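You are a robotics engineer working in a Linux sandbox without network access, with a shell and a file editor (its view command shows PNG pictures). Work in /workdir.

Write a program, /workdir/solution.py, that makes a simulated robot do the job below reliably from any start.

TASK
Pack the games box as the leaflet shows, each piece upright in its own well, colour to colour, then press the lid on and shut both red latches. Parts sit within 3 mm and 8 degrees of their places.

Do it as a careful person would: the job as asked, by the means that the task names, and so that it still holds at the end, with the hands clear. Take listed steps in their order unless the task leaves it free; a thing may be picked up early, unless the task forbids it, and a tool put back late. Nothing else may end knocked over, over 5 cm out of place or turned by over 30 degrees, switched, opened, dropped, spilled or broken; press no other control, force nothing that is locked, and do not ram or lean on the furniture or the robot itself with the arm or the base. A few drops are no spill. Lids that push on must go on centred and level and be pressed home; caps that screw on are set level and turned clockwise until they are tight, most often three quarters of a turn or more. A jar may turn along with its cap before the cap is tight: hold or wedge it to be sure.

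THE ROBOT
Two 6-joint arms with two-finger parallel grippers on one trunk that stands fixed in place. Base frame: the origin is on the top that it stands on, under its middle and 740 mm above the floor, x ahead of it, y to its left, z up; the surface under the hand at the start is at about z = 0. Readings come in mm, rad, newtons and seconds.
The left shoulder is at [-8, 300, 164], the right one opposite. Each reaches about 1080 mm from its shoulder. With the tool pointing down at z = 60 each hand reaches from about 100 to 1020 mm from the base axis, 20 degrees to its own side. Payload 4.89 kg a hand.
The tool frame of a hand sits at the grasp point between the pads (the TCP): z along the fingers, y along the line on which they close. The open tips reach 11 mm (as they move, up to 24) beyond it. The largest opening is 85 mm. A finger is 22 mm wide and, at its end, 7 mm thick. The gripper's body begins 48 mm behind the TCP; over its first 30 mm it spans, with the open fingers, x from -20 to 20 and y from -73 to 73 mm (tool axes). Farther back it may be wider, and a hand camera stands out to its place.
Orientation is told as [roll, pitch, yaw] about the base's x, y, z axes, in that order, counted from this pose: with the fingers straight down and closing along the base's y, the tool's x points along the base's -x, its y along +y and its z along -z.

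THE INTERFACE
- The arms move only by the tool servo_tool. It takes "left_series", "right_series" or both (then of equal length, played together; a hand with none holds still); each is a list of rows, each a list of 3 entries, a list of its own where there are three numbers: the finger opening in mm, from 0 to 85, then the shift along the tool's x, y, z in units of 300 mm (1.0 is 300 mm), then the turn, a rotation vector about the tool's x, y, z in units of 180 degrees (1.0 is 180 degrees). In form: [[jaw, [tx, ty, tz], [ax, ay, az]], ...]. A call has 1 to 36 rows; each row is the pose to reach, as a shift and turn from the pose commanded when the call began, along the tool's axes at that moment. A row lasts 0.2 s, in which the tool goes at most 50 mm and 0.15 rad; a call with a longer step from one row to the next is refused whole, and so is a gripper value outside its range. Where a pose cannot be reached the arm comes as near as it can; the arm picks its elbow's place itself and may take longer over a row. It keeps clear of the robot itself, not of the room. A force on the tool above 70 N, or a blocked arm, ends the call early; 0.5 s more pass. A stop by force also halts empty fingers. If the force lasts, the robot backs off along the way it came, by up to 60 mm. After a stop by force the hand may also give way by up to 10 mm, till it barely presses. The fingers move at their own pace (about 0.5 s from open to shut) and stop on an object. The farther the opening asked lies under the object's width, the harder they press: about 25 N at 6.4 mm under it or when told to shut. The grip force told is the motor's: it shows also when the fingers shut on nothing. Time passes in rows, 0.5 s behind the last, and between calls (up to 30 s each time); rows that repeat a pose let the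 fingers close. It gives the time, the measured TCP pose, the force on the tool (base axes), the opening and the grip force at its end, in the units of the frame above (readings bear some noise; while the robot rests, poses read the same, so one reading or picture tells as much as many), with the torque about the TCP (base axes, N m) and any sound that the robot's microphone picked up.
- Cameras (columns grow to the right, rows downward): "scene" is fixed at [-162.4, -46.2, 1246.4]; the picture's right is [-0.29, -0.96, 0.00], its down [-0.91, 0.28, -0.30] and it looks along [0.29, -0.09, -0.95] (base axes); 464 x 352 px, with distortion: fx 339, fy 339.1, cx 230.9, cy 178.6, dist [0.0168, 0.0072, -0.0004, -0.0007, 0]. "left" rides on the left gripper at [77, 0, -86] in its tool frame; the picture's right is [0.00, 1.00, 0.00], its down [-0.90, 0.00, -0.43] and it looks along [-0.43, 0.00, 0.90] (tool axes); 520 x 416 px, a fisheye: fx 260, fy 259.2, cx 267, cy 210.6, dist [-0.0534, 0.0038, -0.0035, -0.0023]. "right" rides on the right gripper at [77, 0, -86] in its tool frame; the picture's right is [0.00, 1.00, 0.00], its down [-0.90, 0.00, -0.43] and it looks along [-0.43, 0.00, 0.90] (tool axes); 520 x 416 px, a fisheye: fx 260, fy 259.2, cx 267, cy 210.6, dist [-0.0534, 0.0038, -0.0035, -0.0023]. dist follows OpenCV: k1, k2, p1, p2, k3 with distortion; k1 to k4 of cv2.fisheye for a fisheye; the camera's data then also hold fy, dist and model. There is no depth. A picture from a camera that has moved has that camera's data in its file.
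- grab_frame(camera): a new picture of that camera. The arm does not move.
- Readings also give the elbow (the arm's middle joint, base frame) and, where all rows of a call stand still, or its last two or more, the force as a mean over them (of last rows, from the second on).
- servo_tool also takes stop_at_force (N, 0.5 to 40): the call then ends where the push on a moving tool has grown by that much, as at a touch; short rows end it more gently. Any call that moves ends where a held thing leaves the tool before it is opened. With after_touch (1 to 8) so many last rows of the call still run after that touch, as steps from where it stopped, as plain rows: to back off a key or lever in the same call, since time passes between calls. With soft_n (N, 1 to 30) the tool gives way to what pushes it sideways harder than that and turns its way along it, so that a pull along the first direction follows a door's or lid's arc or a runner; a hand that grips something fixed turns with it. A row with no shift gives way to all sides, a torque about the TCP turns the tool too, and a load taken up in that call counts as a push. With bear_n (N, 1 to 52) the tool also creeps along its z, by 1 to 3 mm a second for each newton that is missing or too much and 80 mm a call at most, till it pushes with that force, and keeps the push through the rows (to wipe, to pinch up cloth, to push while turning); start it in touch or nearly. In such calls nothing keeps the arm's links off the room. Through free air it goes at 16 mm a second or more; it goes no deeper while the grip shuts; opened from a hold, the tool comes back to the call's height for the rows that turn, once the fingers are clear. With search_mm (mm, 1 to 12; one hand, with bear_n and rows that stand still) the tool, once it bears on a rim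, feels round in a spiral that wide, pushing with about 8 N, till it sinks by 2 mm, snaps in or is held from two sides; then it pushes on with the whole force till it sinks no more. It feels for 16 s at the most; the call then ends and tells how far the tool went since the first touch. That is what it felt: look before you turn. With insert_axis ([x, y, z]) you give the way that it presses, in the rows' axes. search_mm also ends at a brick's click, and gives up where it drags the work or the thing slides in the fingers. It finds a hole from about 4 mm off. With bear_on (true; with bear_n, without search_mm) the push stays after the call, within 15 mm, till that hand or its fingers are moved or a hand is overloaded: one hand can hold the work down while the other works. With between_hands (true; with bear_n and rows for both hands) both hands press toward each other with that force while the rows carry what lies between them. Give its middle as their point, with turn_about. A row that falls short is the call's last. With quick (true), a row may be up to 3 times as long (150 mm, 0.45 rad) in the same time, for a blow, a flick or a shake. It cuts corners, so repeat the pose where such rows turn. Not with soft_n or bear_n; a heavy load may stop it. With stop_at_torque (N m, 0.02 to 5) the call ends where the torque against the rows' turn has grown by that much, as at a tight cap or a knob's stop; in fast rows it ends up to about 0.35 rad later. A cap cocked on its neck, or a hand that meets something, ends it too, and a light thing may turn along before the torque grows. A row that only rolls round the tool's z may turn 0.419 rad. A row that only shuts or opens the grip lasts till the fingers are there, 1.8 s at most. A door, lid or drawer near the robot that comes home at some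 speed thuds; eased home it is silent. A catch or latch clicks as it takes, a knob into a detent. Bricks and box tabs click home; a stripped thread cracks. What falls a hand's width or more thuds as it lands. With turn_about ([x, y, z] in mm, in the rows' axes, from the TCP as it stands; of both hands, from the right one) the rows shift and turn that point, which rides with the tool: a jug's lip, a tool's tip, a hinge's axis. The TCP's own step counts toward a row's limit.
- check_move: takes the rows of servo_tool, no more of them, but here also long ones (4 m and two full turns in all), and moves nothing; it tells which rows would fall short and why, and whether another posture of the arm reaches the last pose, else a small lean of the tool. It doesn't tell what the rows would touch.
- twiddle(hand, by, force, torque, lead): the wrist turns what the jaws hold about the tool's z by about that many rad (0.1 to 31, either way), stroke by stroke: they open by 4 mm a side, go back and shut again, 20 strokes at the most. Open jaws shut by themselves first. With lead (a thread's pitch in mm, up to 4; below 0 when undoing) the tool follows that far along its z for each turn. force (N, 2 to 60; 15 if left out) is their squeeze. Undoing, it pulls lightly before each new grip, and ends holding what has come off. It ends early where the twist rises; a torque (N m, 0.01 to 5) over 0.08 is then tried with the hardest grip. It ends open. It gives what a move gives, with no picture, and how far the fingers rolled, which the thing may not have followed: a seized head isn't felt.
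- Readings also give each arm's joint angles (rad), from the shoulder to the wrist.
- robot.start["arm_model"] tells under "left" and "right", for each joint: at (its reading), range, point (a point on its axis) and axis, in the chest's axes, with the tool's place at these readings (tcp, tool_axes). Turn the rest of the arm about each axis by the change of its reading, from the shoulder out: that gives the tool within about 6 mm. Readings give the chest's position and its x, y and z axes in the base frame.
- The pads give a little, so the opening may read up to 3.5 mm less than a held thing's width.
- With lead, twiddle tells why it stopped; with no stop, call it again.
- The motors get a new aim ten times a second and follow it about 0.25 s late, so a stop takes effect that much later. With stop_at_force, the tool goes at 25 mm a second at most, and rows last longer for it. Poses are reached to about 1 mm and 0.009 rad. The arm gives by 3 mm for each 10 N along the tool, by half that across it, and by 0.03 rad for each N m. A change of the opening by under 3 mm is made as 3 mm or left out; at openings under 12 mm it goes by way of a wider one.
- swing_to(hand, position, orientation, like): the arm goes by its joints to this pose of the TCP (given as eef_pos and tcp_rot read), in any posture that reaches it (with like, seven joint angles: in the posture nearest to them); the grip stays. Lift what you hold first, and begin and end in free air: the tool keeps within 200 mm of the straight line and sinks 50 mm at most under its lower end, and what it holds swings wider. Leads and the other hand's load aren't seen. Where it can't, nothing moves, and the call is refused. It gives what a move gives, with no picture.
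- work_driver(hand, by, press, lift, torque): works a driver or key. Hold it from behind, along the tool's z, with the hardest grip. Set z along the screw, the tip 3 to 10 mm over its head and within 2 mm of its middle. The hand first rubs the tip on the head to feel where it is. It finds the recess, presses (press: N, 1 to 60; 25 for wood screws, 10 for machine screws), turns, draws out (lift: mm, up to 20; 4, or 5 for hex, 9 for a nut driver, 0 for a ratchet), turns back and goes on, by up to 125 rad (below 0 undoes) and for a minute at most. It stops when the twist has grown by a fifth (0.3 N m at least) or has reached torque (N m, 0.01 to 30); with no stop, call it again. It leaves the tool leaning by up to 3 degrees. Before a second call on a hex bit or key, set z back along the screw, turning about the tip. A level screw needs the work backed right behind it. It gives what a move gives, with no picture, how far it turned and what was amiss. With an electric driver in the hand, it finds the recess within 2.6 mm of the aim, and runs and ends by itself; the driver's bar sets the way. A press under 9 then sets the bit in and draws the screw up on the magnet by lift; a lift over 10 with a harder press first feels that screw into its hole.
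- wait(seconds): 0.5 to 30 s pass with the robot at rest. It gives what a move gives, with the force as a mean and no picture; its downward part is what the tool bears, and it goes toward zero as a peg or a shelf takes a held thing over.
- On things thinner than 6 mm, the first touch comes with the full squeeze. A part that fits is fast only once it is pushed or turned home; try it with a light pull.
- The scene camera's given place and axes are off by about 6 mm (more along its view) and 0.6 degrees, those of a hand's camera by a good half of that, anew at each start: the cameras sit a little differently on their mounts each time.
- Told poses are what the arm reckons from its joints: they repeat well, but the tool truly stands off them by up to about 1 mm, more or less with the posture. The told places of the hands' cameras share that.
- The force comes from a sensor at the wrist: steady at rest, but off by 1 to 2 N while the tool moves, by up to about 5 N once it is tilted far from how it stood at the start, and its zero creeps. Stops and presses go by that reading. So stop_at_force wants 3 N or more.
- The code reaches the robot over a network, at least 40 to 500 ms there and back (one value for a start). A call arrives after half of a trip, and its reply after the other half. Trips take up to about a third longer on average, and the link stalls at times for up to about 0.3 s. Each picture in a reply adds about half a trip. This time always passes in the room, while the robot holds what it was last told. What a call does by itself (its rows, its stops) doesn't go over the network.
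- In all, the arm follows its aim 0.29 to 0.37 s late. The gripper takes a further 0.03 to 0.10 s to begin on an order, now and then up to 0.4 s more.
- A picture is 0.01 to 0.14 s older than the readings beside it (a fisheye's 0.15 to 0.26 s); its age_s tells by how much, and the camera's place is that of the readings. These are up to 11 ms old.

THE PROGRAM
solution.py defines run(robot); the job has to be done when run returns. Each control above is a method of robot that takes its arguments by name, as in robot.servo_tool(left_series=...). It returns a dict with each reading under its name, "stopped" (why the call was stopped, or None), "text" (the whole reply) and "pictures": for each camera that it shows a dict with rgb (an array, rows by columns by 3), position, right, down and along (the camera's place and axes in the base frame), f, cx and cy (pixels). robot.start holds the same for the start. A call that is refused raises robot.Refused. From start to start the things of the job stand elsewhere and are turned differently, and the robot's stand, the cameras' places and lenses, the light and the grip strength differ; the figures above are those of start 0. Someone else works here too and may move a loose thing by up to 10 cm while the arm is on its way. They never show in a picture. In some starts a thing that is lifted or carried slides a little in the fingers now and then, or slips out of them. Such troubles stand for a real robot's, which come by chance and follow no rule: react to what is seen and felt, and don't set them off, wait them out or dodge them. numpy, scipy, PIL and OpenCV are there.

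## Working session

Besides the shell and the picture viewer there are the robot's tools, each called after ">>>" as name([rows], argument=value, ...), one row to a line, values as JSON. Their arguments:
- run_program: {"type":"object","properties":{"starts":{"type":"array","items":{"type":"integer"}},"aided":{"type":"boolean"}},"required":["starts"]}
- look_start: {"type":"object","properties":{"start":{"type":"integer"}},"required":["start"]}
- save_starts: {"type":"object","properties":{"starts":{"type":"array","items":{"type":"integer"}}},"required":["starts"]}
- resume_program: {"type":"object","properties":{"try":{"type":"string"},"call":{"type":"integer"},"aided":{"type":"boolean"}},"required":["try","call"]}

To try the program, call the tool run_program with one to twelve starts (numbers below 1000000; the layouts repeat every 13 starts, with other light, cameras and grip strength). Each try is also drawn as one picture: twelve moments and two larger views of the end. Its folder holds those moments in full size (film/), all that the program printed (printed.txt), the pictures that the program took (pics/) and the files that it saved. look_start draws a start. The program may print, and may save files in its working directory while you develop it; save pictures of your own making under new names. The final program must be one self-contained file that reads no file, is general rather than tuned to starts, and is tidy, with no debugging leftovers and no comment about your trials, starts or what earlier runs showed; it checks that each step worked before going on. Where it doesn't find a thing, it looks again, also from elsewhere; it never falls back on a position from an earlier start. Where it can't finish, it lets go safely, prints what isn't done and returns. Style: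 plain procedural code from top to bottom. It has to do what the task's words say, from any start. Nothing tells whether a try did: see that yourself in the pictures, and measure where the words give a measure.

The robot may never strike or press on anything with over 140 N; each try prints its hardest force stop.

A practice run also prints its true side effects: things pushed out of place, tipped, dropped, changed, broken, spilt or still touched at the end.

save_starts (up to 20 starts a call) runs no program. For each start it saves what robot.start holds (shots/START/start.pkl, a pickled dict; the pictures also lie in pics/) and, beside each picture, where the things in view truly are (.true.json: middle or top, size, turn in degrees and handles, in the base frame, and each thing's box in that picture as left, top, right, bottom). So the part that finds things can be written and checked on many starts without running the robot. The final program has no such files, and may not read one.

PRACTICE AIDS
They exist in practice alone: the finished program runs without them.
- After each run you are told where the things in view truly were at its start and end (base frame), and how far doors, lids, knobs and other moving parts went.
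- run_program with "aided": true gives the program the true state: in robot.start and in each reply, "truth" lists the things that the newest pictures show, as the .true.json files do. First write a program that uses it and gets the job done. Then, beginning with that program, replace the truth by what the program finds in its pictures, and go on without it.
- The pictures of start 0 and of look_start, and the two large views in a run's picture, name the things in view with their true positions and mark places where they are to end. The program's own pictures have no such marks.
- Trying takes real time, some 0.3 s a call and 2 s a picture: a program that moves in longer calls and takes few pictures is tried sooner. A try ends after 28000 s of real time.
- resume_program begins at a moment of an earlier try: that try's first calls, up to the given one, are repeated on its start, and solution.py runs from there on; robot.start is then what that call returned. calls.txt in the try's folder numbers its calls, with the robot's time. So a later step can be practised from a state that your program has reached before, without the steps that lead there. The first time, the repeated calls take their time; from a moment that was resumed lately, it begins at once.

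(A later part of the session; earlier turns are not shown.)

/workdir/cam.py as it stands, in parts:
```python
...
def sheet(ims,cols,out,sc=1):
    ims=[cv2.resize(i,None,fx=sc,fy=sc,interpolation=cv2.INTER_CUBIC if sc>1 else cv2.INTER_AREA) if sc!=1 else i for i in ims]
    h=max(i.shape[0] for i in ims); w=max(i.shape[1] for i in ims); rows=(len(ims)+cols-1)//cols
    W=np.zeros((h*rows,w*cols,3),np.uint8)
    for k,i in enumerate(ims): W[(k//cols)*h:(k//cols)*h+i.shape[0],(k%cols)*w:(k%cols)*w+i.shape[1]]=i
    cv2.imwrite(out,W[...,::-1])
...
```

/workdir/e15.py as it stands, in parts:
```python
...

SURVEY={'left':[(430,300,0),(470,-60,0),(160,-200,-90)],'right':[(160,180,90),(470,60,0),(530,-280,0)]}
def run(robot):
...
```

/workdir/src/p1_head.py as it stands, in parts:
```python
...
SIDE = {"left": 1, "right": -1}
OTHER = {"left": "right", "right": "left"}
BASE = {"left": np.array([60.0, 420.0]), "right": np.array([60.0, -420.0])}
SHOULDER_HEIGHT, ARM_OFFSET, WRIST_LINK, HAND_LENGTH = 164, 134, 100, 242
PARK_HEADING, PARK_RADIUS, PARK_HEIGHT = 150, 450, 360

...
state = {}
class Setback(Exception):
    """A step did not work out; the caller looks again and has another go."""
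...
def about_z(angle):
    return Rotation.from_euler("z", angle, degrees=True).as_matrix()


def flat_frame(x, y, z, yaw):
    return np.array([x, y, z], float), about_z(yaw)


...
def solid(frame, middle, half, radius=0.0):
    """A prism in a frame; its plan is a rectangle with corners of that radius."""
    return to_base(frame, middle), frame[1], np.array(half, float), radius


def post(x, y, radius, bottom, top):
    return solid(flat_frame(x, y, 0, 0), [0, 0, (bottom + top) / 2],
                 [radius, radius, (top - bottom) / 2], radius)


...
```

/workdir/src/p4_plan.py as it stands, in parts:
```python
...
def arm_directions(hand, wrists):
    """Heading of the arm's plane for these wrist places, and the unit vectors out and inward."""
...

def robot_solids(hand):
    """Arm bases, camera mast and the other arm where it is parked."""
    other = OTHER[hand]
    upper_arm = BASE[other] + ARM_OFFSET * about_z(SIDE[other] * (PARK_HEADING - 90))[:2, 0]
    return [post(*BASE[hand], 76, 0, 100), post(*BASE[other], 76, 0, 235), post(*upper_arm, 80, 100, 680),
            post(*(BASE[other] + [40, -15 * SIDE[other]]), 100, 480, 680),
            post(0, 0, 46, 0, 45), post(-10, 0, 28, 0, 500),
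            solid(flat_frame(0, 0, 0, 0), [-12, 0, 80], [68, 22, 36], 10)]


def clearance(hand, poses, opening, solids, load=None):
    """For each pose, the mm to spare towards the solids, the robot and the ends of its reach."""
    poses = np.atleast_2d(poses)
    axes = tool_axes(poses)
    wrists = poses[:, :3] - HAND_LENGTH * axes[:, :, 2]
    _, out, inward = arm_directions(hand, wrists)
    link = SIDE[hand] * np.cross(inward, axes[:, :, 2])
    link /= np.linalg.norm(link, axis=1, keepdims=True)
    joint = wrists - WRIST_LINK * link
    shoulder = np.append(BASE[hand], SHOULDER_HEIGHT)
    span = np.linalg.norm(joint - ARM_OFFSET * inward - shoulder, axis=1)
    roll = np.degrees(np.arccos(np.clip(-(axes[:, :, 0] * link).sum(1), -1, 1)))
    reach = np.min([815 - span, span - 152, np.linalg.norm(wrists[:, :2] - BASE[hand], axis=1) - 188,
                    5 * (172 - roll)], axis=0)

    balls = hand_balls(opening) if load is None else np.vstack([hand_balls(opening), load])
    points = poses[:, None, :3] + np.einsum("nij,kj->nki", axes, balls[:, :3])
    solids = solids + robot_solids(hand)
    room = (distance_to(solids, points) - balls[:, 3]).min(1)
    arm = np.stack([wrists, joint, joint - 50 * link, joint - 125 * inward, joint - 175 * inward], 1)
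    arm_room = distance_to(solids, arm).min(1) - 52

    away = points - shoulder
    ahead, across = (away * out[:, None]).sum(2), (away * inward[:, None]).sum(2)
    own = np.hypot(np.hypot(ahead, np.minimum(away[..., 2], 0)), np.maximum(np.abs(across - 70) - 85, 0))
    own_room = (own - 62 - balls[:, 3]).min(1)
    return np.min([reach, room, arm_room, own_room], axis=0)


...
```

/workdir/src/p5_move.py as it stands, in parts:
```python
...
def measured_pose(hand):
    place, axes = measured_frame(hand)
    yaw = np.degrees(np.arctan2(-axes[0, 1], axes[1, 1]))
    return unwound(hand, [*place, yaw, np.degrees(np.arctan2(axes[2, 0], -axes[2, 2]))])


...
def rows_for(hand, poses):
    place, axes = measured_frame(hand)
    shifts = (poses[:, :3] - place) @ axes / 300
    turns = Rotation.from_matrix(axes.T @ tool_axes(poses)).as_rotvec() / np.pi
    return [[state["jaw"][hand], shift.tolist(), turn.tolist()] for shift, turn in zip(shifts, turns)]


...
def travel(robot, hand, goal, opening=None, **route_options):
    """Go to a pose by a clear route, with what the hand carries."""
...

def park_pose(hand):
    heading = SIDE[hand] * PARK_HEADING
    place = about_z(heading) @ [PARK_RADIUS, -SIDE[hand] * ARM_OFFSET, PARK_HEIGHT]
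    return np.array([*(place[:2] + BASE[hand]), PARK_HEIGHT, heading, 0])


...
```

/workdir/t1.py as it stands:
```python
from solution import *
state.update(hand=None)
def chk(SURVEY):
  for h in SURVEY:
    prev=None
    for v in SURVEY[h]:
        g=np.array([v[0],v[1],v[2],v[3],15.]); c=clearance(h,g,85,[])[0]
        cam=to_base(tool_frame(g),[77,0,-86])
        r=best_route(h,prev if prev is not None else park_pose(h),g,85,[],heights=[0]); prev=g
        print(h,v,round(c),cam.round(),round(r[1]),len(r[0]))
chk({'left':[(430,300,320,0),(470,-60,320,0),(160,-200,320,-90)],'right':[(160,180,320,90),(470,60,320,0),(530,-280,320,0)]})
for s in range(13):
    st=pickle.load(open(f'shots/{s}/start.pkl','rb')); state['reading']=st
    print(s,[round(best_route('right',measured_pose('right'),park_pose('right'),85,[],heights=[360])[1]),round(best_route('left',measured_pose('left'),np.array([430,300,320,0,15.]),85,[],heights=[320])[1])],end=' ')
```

View /workdir/runs/018_start13/film.png

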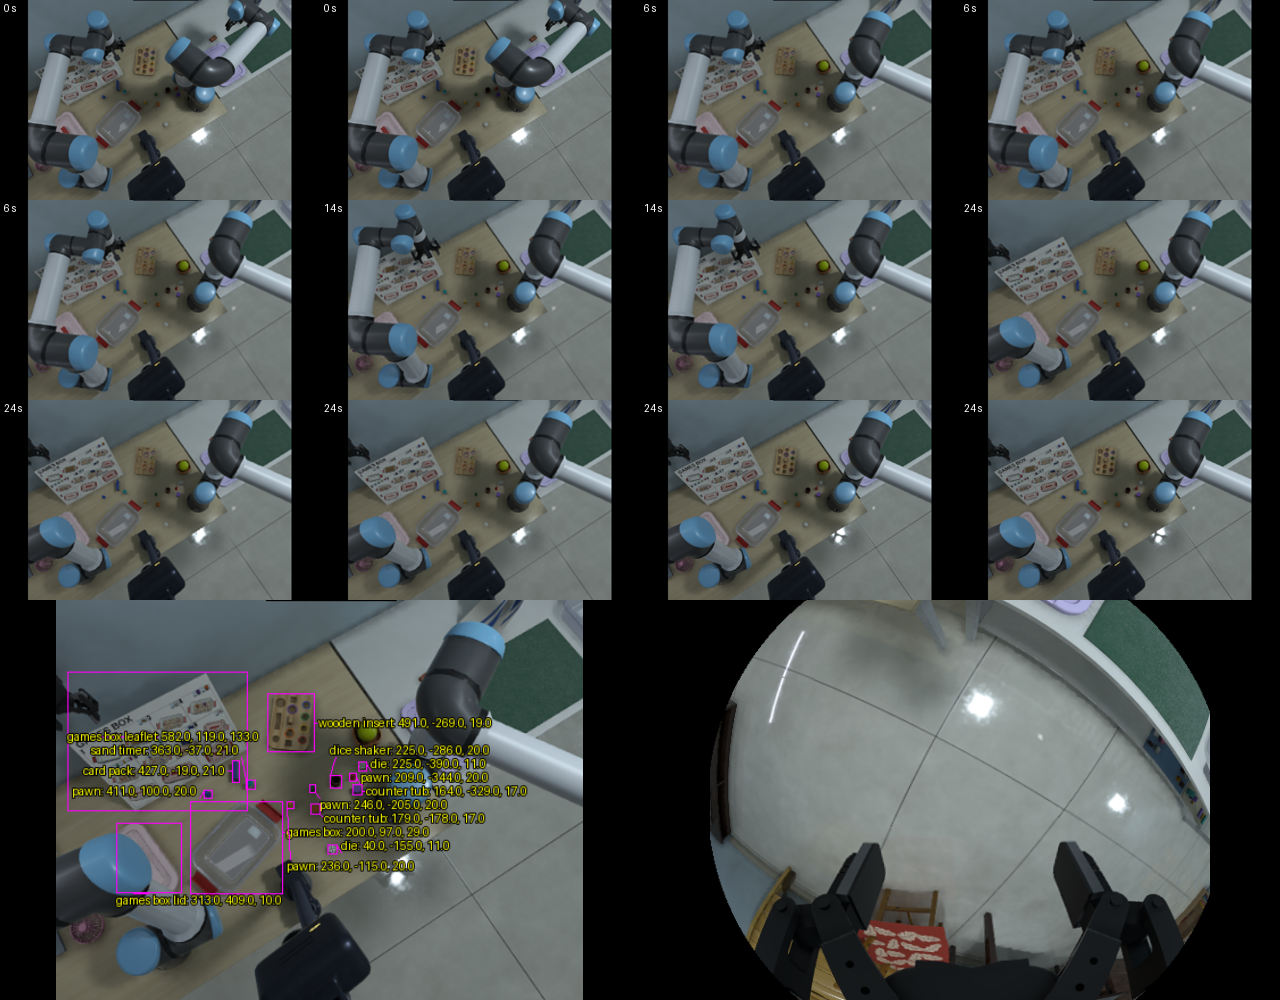

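```bash
cd /workdir; python3 - <<'E'
s=open('src/p1_head.py').read()
s=s.replace("PARK_HEADING, PARK_RADIUS, PARK_HEIGHT = 150, 450, 360","READY_HEADING, PARK_HEADING, PARK_RADIUS, PARK_HEIGHT = -10, 150, 420, 360\nFAR_BOUND = 675")
open('src/p1_head.py','w').write(s)
s=open('src/p4_plan.py').read()
a=s.index('def robot_solids'); b=s.index('def clearance')
s=s[:a]+'''def fixed_solids(hand):
    """Arm bases, the other arm where it is parked, the camera mast and what lies beyond the table."""
    other = OTHER[hand]
    outward = about_z(SIDE[other] * PARK_HEADING)
    shoulder = BASE[other] - SIDE[other] * ARM_OFFSET * outward[:2, 1]
    elbow = BASE[other] - 75 * outward[:2, 0]
    origin = flat_frame(0, 0, 0, 0)
    return [post(*BASE[hand], 76, 0, 100), post(*BASE[other], 76, 0, 235), post(*shoulder, 75, 100, 680),
            post(*(shoulder + elbow - BASE[other]), 65, 300, 680), post(*elbow, 80, 480, 680),
            post(0, 0, 46, 0, 45), post(-10, 0, 28, 0, 500), solid(origin, [-12, 0, 80], [68, 22, 36], 10),
            solid(origin, [FAR_BOUND + 100, 0, 500], [100, 1500, 600])]


'''+s[b:]
s=s.replace('robot_solids(hand)','fixed_solids(hand)')
open('src/p4_plan.py','w').write(s)
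s=open('src/p5_move.py').read()
a=s.index('def park_pose')
s=s[:a]+'''def sweep_pose(hand, heading):
    """The drawn-in pose of an arm that points this far to its own side."""
    place = about_z(SIDE[hand] * heading) @ [PARK_RADIUS, -SIDE[hand] * ARM_OFFSET, 0]
    return np.array([*(place[:2] + BASE[hand]), PARK_HEIGHT, SIDE[hand] * heading, 0])


def use_hand(robot, hand):
    """Only one arm is over the table at a time; the other waits behind its base."""
    if state["hand"] == hand:
        return
    other = OTHER[hand]
    heading = max(SIDE[other] * arm_directions(other, measured_pose(other)[:3])[0], READY_HEADING)
    travel(robot, other, sweep_pose(other, heading))
    sweeps = {other: (heading, PARK_HEADING)}
    if state["hand"] is not None:
        sweeps[hand] = (PARK_HEADING, READY_HEADING)
    series = {name + "_series": rows_for(name, np.array([sweep_pose(name, h) for h in np.linspace(*ends, 28)]))
              for name, ends in sweeps.items()}
    state["reading"] = robot.servo_tool(**series)
    state["hand"] = hand
    if state["reading"]["stopped"]:
        raise Setback("the arms could not change places")

'''
open('src/p5_move.py','w').write(s)
s=open('t1.py').read().replace("park_pose(h)","sweep_pose(h,-10)").replace("park_pose('right')","sweep_pose('right',-10)").replace("(160,-200,320,-90)","(160,-180,320,-90)").replace("(160,180,320,90)","(160,170,320,90)")
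open('t1.py','w').write(s)
s=open('e15.py').read()
s=s.replace("(160,-200,-90)","(160,-180,-90)").replace("(160,180,90)","(160,170,90)")
s=s.replace("'left':[(430,300,0),(470,-60,0),(160,-180,-90)]","'left':[(160,-180,-90),(470,-60,0),(430,300,0)]")
open('e15.py','w').write(s)
E
cat src/p1_head.py src/p4_plan.py src/p5_move.py e15.py > solution.py; python3 t1.py
```

```text
left (430, 300, 320, 0) 130 [378. 300. 423.] 130 6
left (470, -60, 320, 0) 74 [418. -60. 423.] 74 14
left (160, -180, 320, -90) 12 [ 160. -128.  423.] 12 15
right (160, 170, 320, 90) 22 [160. 118. 423.] 22 19
right (470, 60, 320, 0) 74 [418.  60. 423.] 22 15
right (530, -280, 320, 0) 30 [ 478. -280.  423.] 30 13
0 [137, 63] 1 [115, 63] 2 [157, 126] 3 [160, 127] 4 [79, 130] 5 [-2, 77] 6 [66, 97] 7 [101, 130] 8 [105, 130] 9 [105, 94] 10 [48, 67] 11 [122, 62] 12 [72, 130] 
```

>>> run_program(starts=[13], aided=true)

```text
start 13: the program ran to its end; ended at 88 s after 31 calls; force stops 0; side effects: none; picture: runs/019_start13/film.png
truly, at the start (base frame, mm): games box middle [200.0, 97.0, 29.0], turned 108.0 degrees; wooden insert middle [491.0, -269.0, 19.0], turned -37.0 degrees; pawn middle [209.0, -344.0, 20.0], turned -93.0 degrees; pawn middle [236.0, -115.0, 20.0], turned -90.0 degrees; pawn middle [246.0, -205.0, 20.0], turned 142.0 degrees; pawn middle [411.0, 100.0, 20.0], turned -169.0 degrees; die middle [40.0, -155.0, 11.0], turned 27.0 degrees; counter tub middle [179.0, -178.0, 17.0], turned -19.0 degrees; die middle [225.0, -390.0, 11.0], turned -116.0 degrees; counter tub middle [164.0, -329.0, 17.0], turned -20.0 degrees; sand timer middle [363.0, -37.0, 21.0], turned 81.0 degrees; card pack middle [427.0, -19.0, 21.0], turned 151.0 degrees; dice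 shaker middle [225.0, -286.0, 20.0], turned -5.0 degrees; games box lid middle [313.0, 409.0, 10.0], turned -172.0 degrees; cedar block middle [385.0, -770.0, 9.0], turned 98.0 degrees; linen box lid middle [190.0, -712.0, 10.0], turned -180.0 degrees
truly, at the end (base frame, mm): games box middle [200.0, 97.0, 29.0], turned 108.0 degrees; wooden insert middle [491.0, -269.0, 19.0], turned -37.0 degrees; pawn middle [209.0, -344.0, 20.0], turned -93.0 degrees; pawn middle [236.0, -115.0, 20.0], turned -90.0 degrees; pawn middle [246.0, -205.0, 20.0], turned 142.0 degrees; pawn middle [411.0, 100.0, 20.0], turned -169.0 degrees; die middle [40.0, -155.0, 11.0], turned 27.0 degrees; counter tub middle [179.0, -178.0, 17.0], turned -19.0 degrees; die middle [225.0, -390.0, 11.0], turned -116.0 degrees; counter tub middle [164.0, -329.0, 17.0], turned -20.0 degrees; sand timer middle [363.0, -37.0, 21.0], turned 81.0 degrees; card pack middle [427.0, -19.0, 21.0], turned 151.0 degrees; dice shaker middle [225.0, -286.0, 20.0], turned -5.0 degrees; games box lid middle [313.0, 409.0, 10.0], turned -172.0 degrees; fan rotor middle [355.0, 605.0, 7.0], turned -90.0 degrees; fan grille middle [230.0, 605.0, 20.0], turned -90.0 degrees
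truly, parts that move: games box left latch turns from 0 (shut) to 120 (open) degrees: 118.1 at the start, 118.1 to 118.1 on the way, 118.1 at the end; games box right latch turns from 0 (shut) to 120 (open) degrees: 118.1 at the start, 118.1 to 118.1 on the way, 118.1 at the end
88.0
```

```bash
cd /workdir; cat > t1.py <<'E'
from cam import *
S=pickle.load(open('runs/019_start13/shots.pkl','rb'))
print([(i,s['tag']) for i,s in enumerate(S)])
sheet([s['pic']['rgb'] for s in S],4,'v/a.png',0.9)
E
python3 t1.py
```

```text
[(0, 'survey'), (1, 'survey'), (2, 'survey'), (3, 'survey'), (4, 'survey'), (5, 'survey'), (6, 'cal'), (7, 'cal'), (8, 'cal'), (9, 'box'), (10, 'lid'), (11, 'lid')]
```

View /workdir/v/a.png

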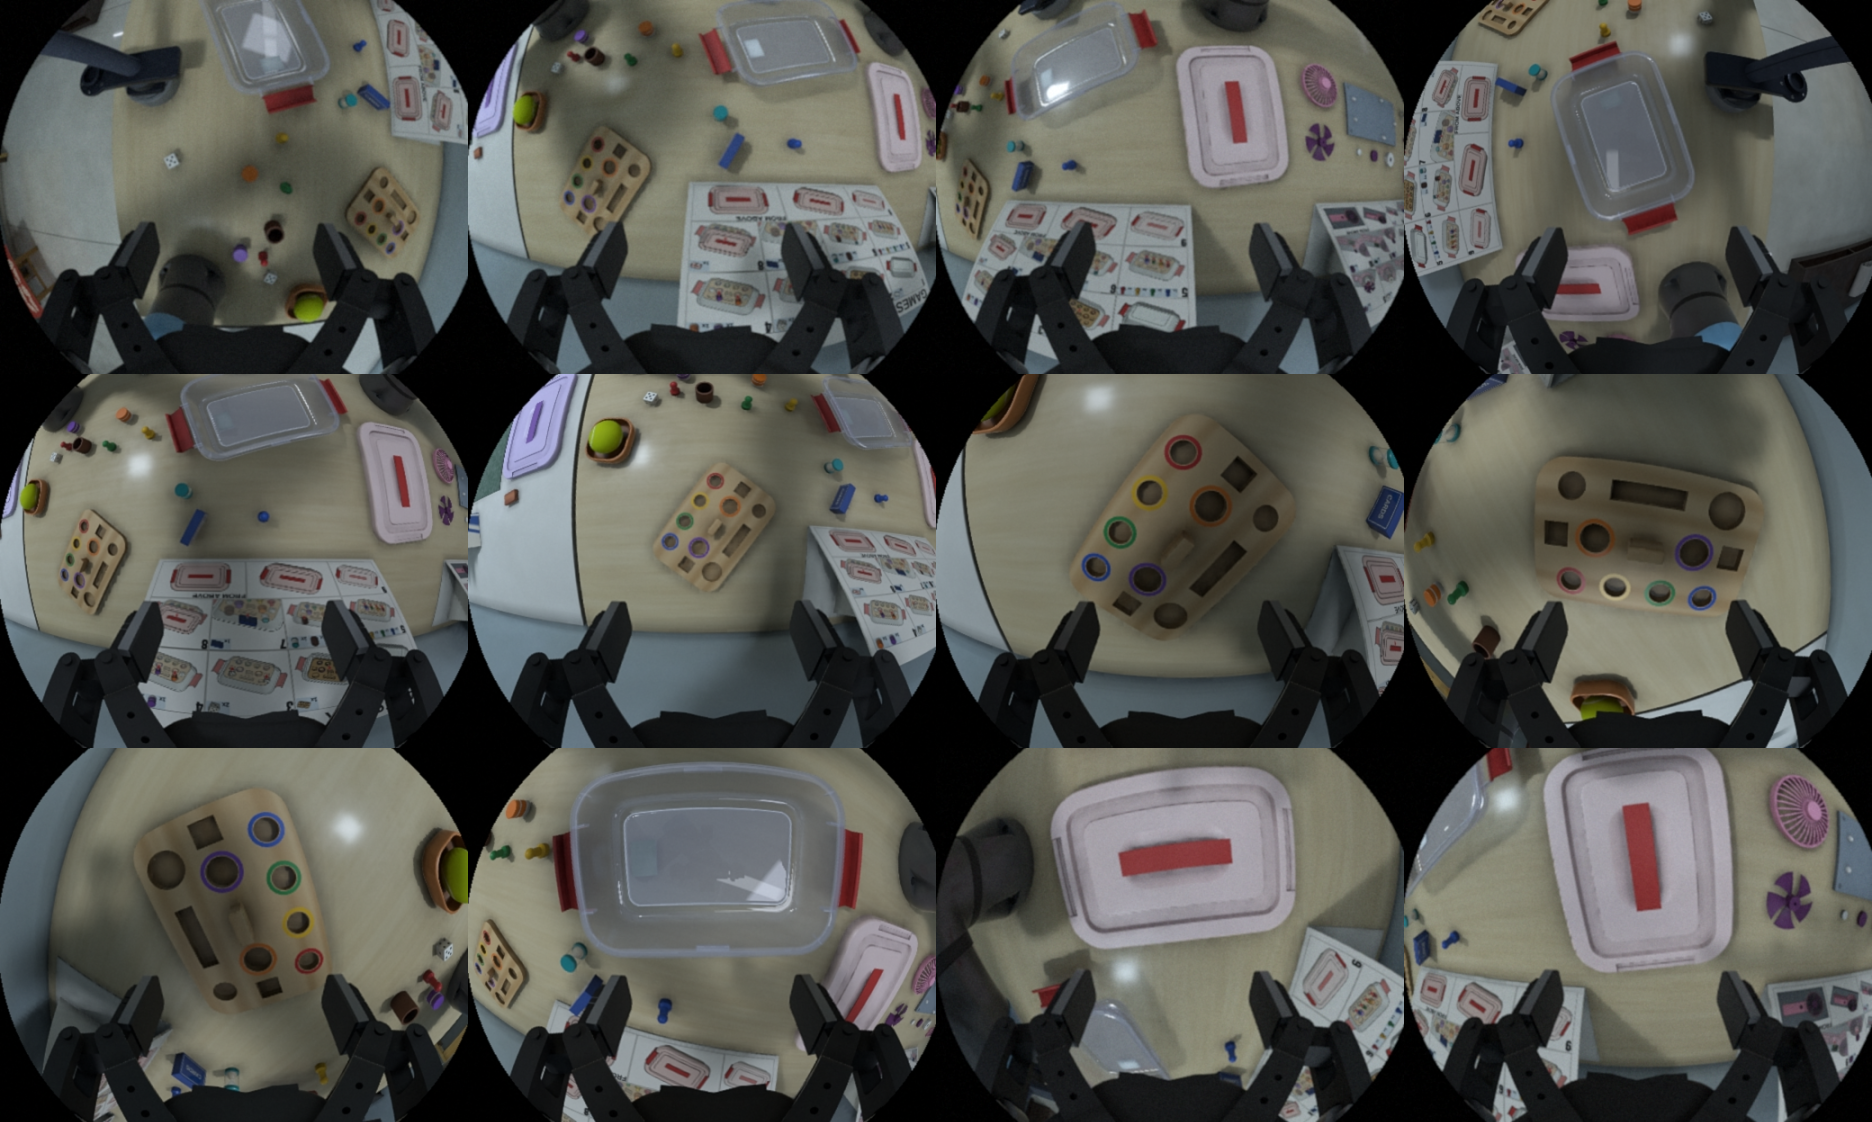

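```bash
cd /workdir; python3 - <<'E'
s=open('e15.py').read()
s=s.replace("(470,-60,0),(430,300,0)]","(400,-120,0),(390,300,0)]").replace("(470,60,0),(530,-280,0)","(420,60,0),(460,-300,0)")
open('e15.py','w').write(s)
E
grep -n "^SURVEY" e15.py; cat src/p1_head.py src/p4_plan.py src/p5_move.py e15.py > solution.py
```

```text
20:SURVEY={'left':[(160,-180,-90),(400,-120,0),(390,300,0)],'right':[(160,170,90),(420,60,0),(460,-300,0)]}
```

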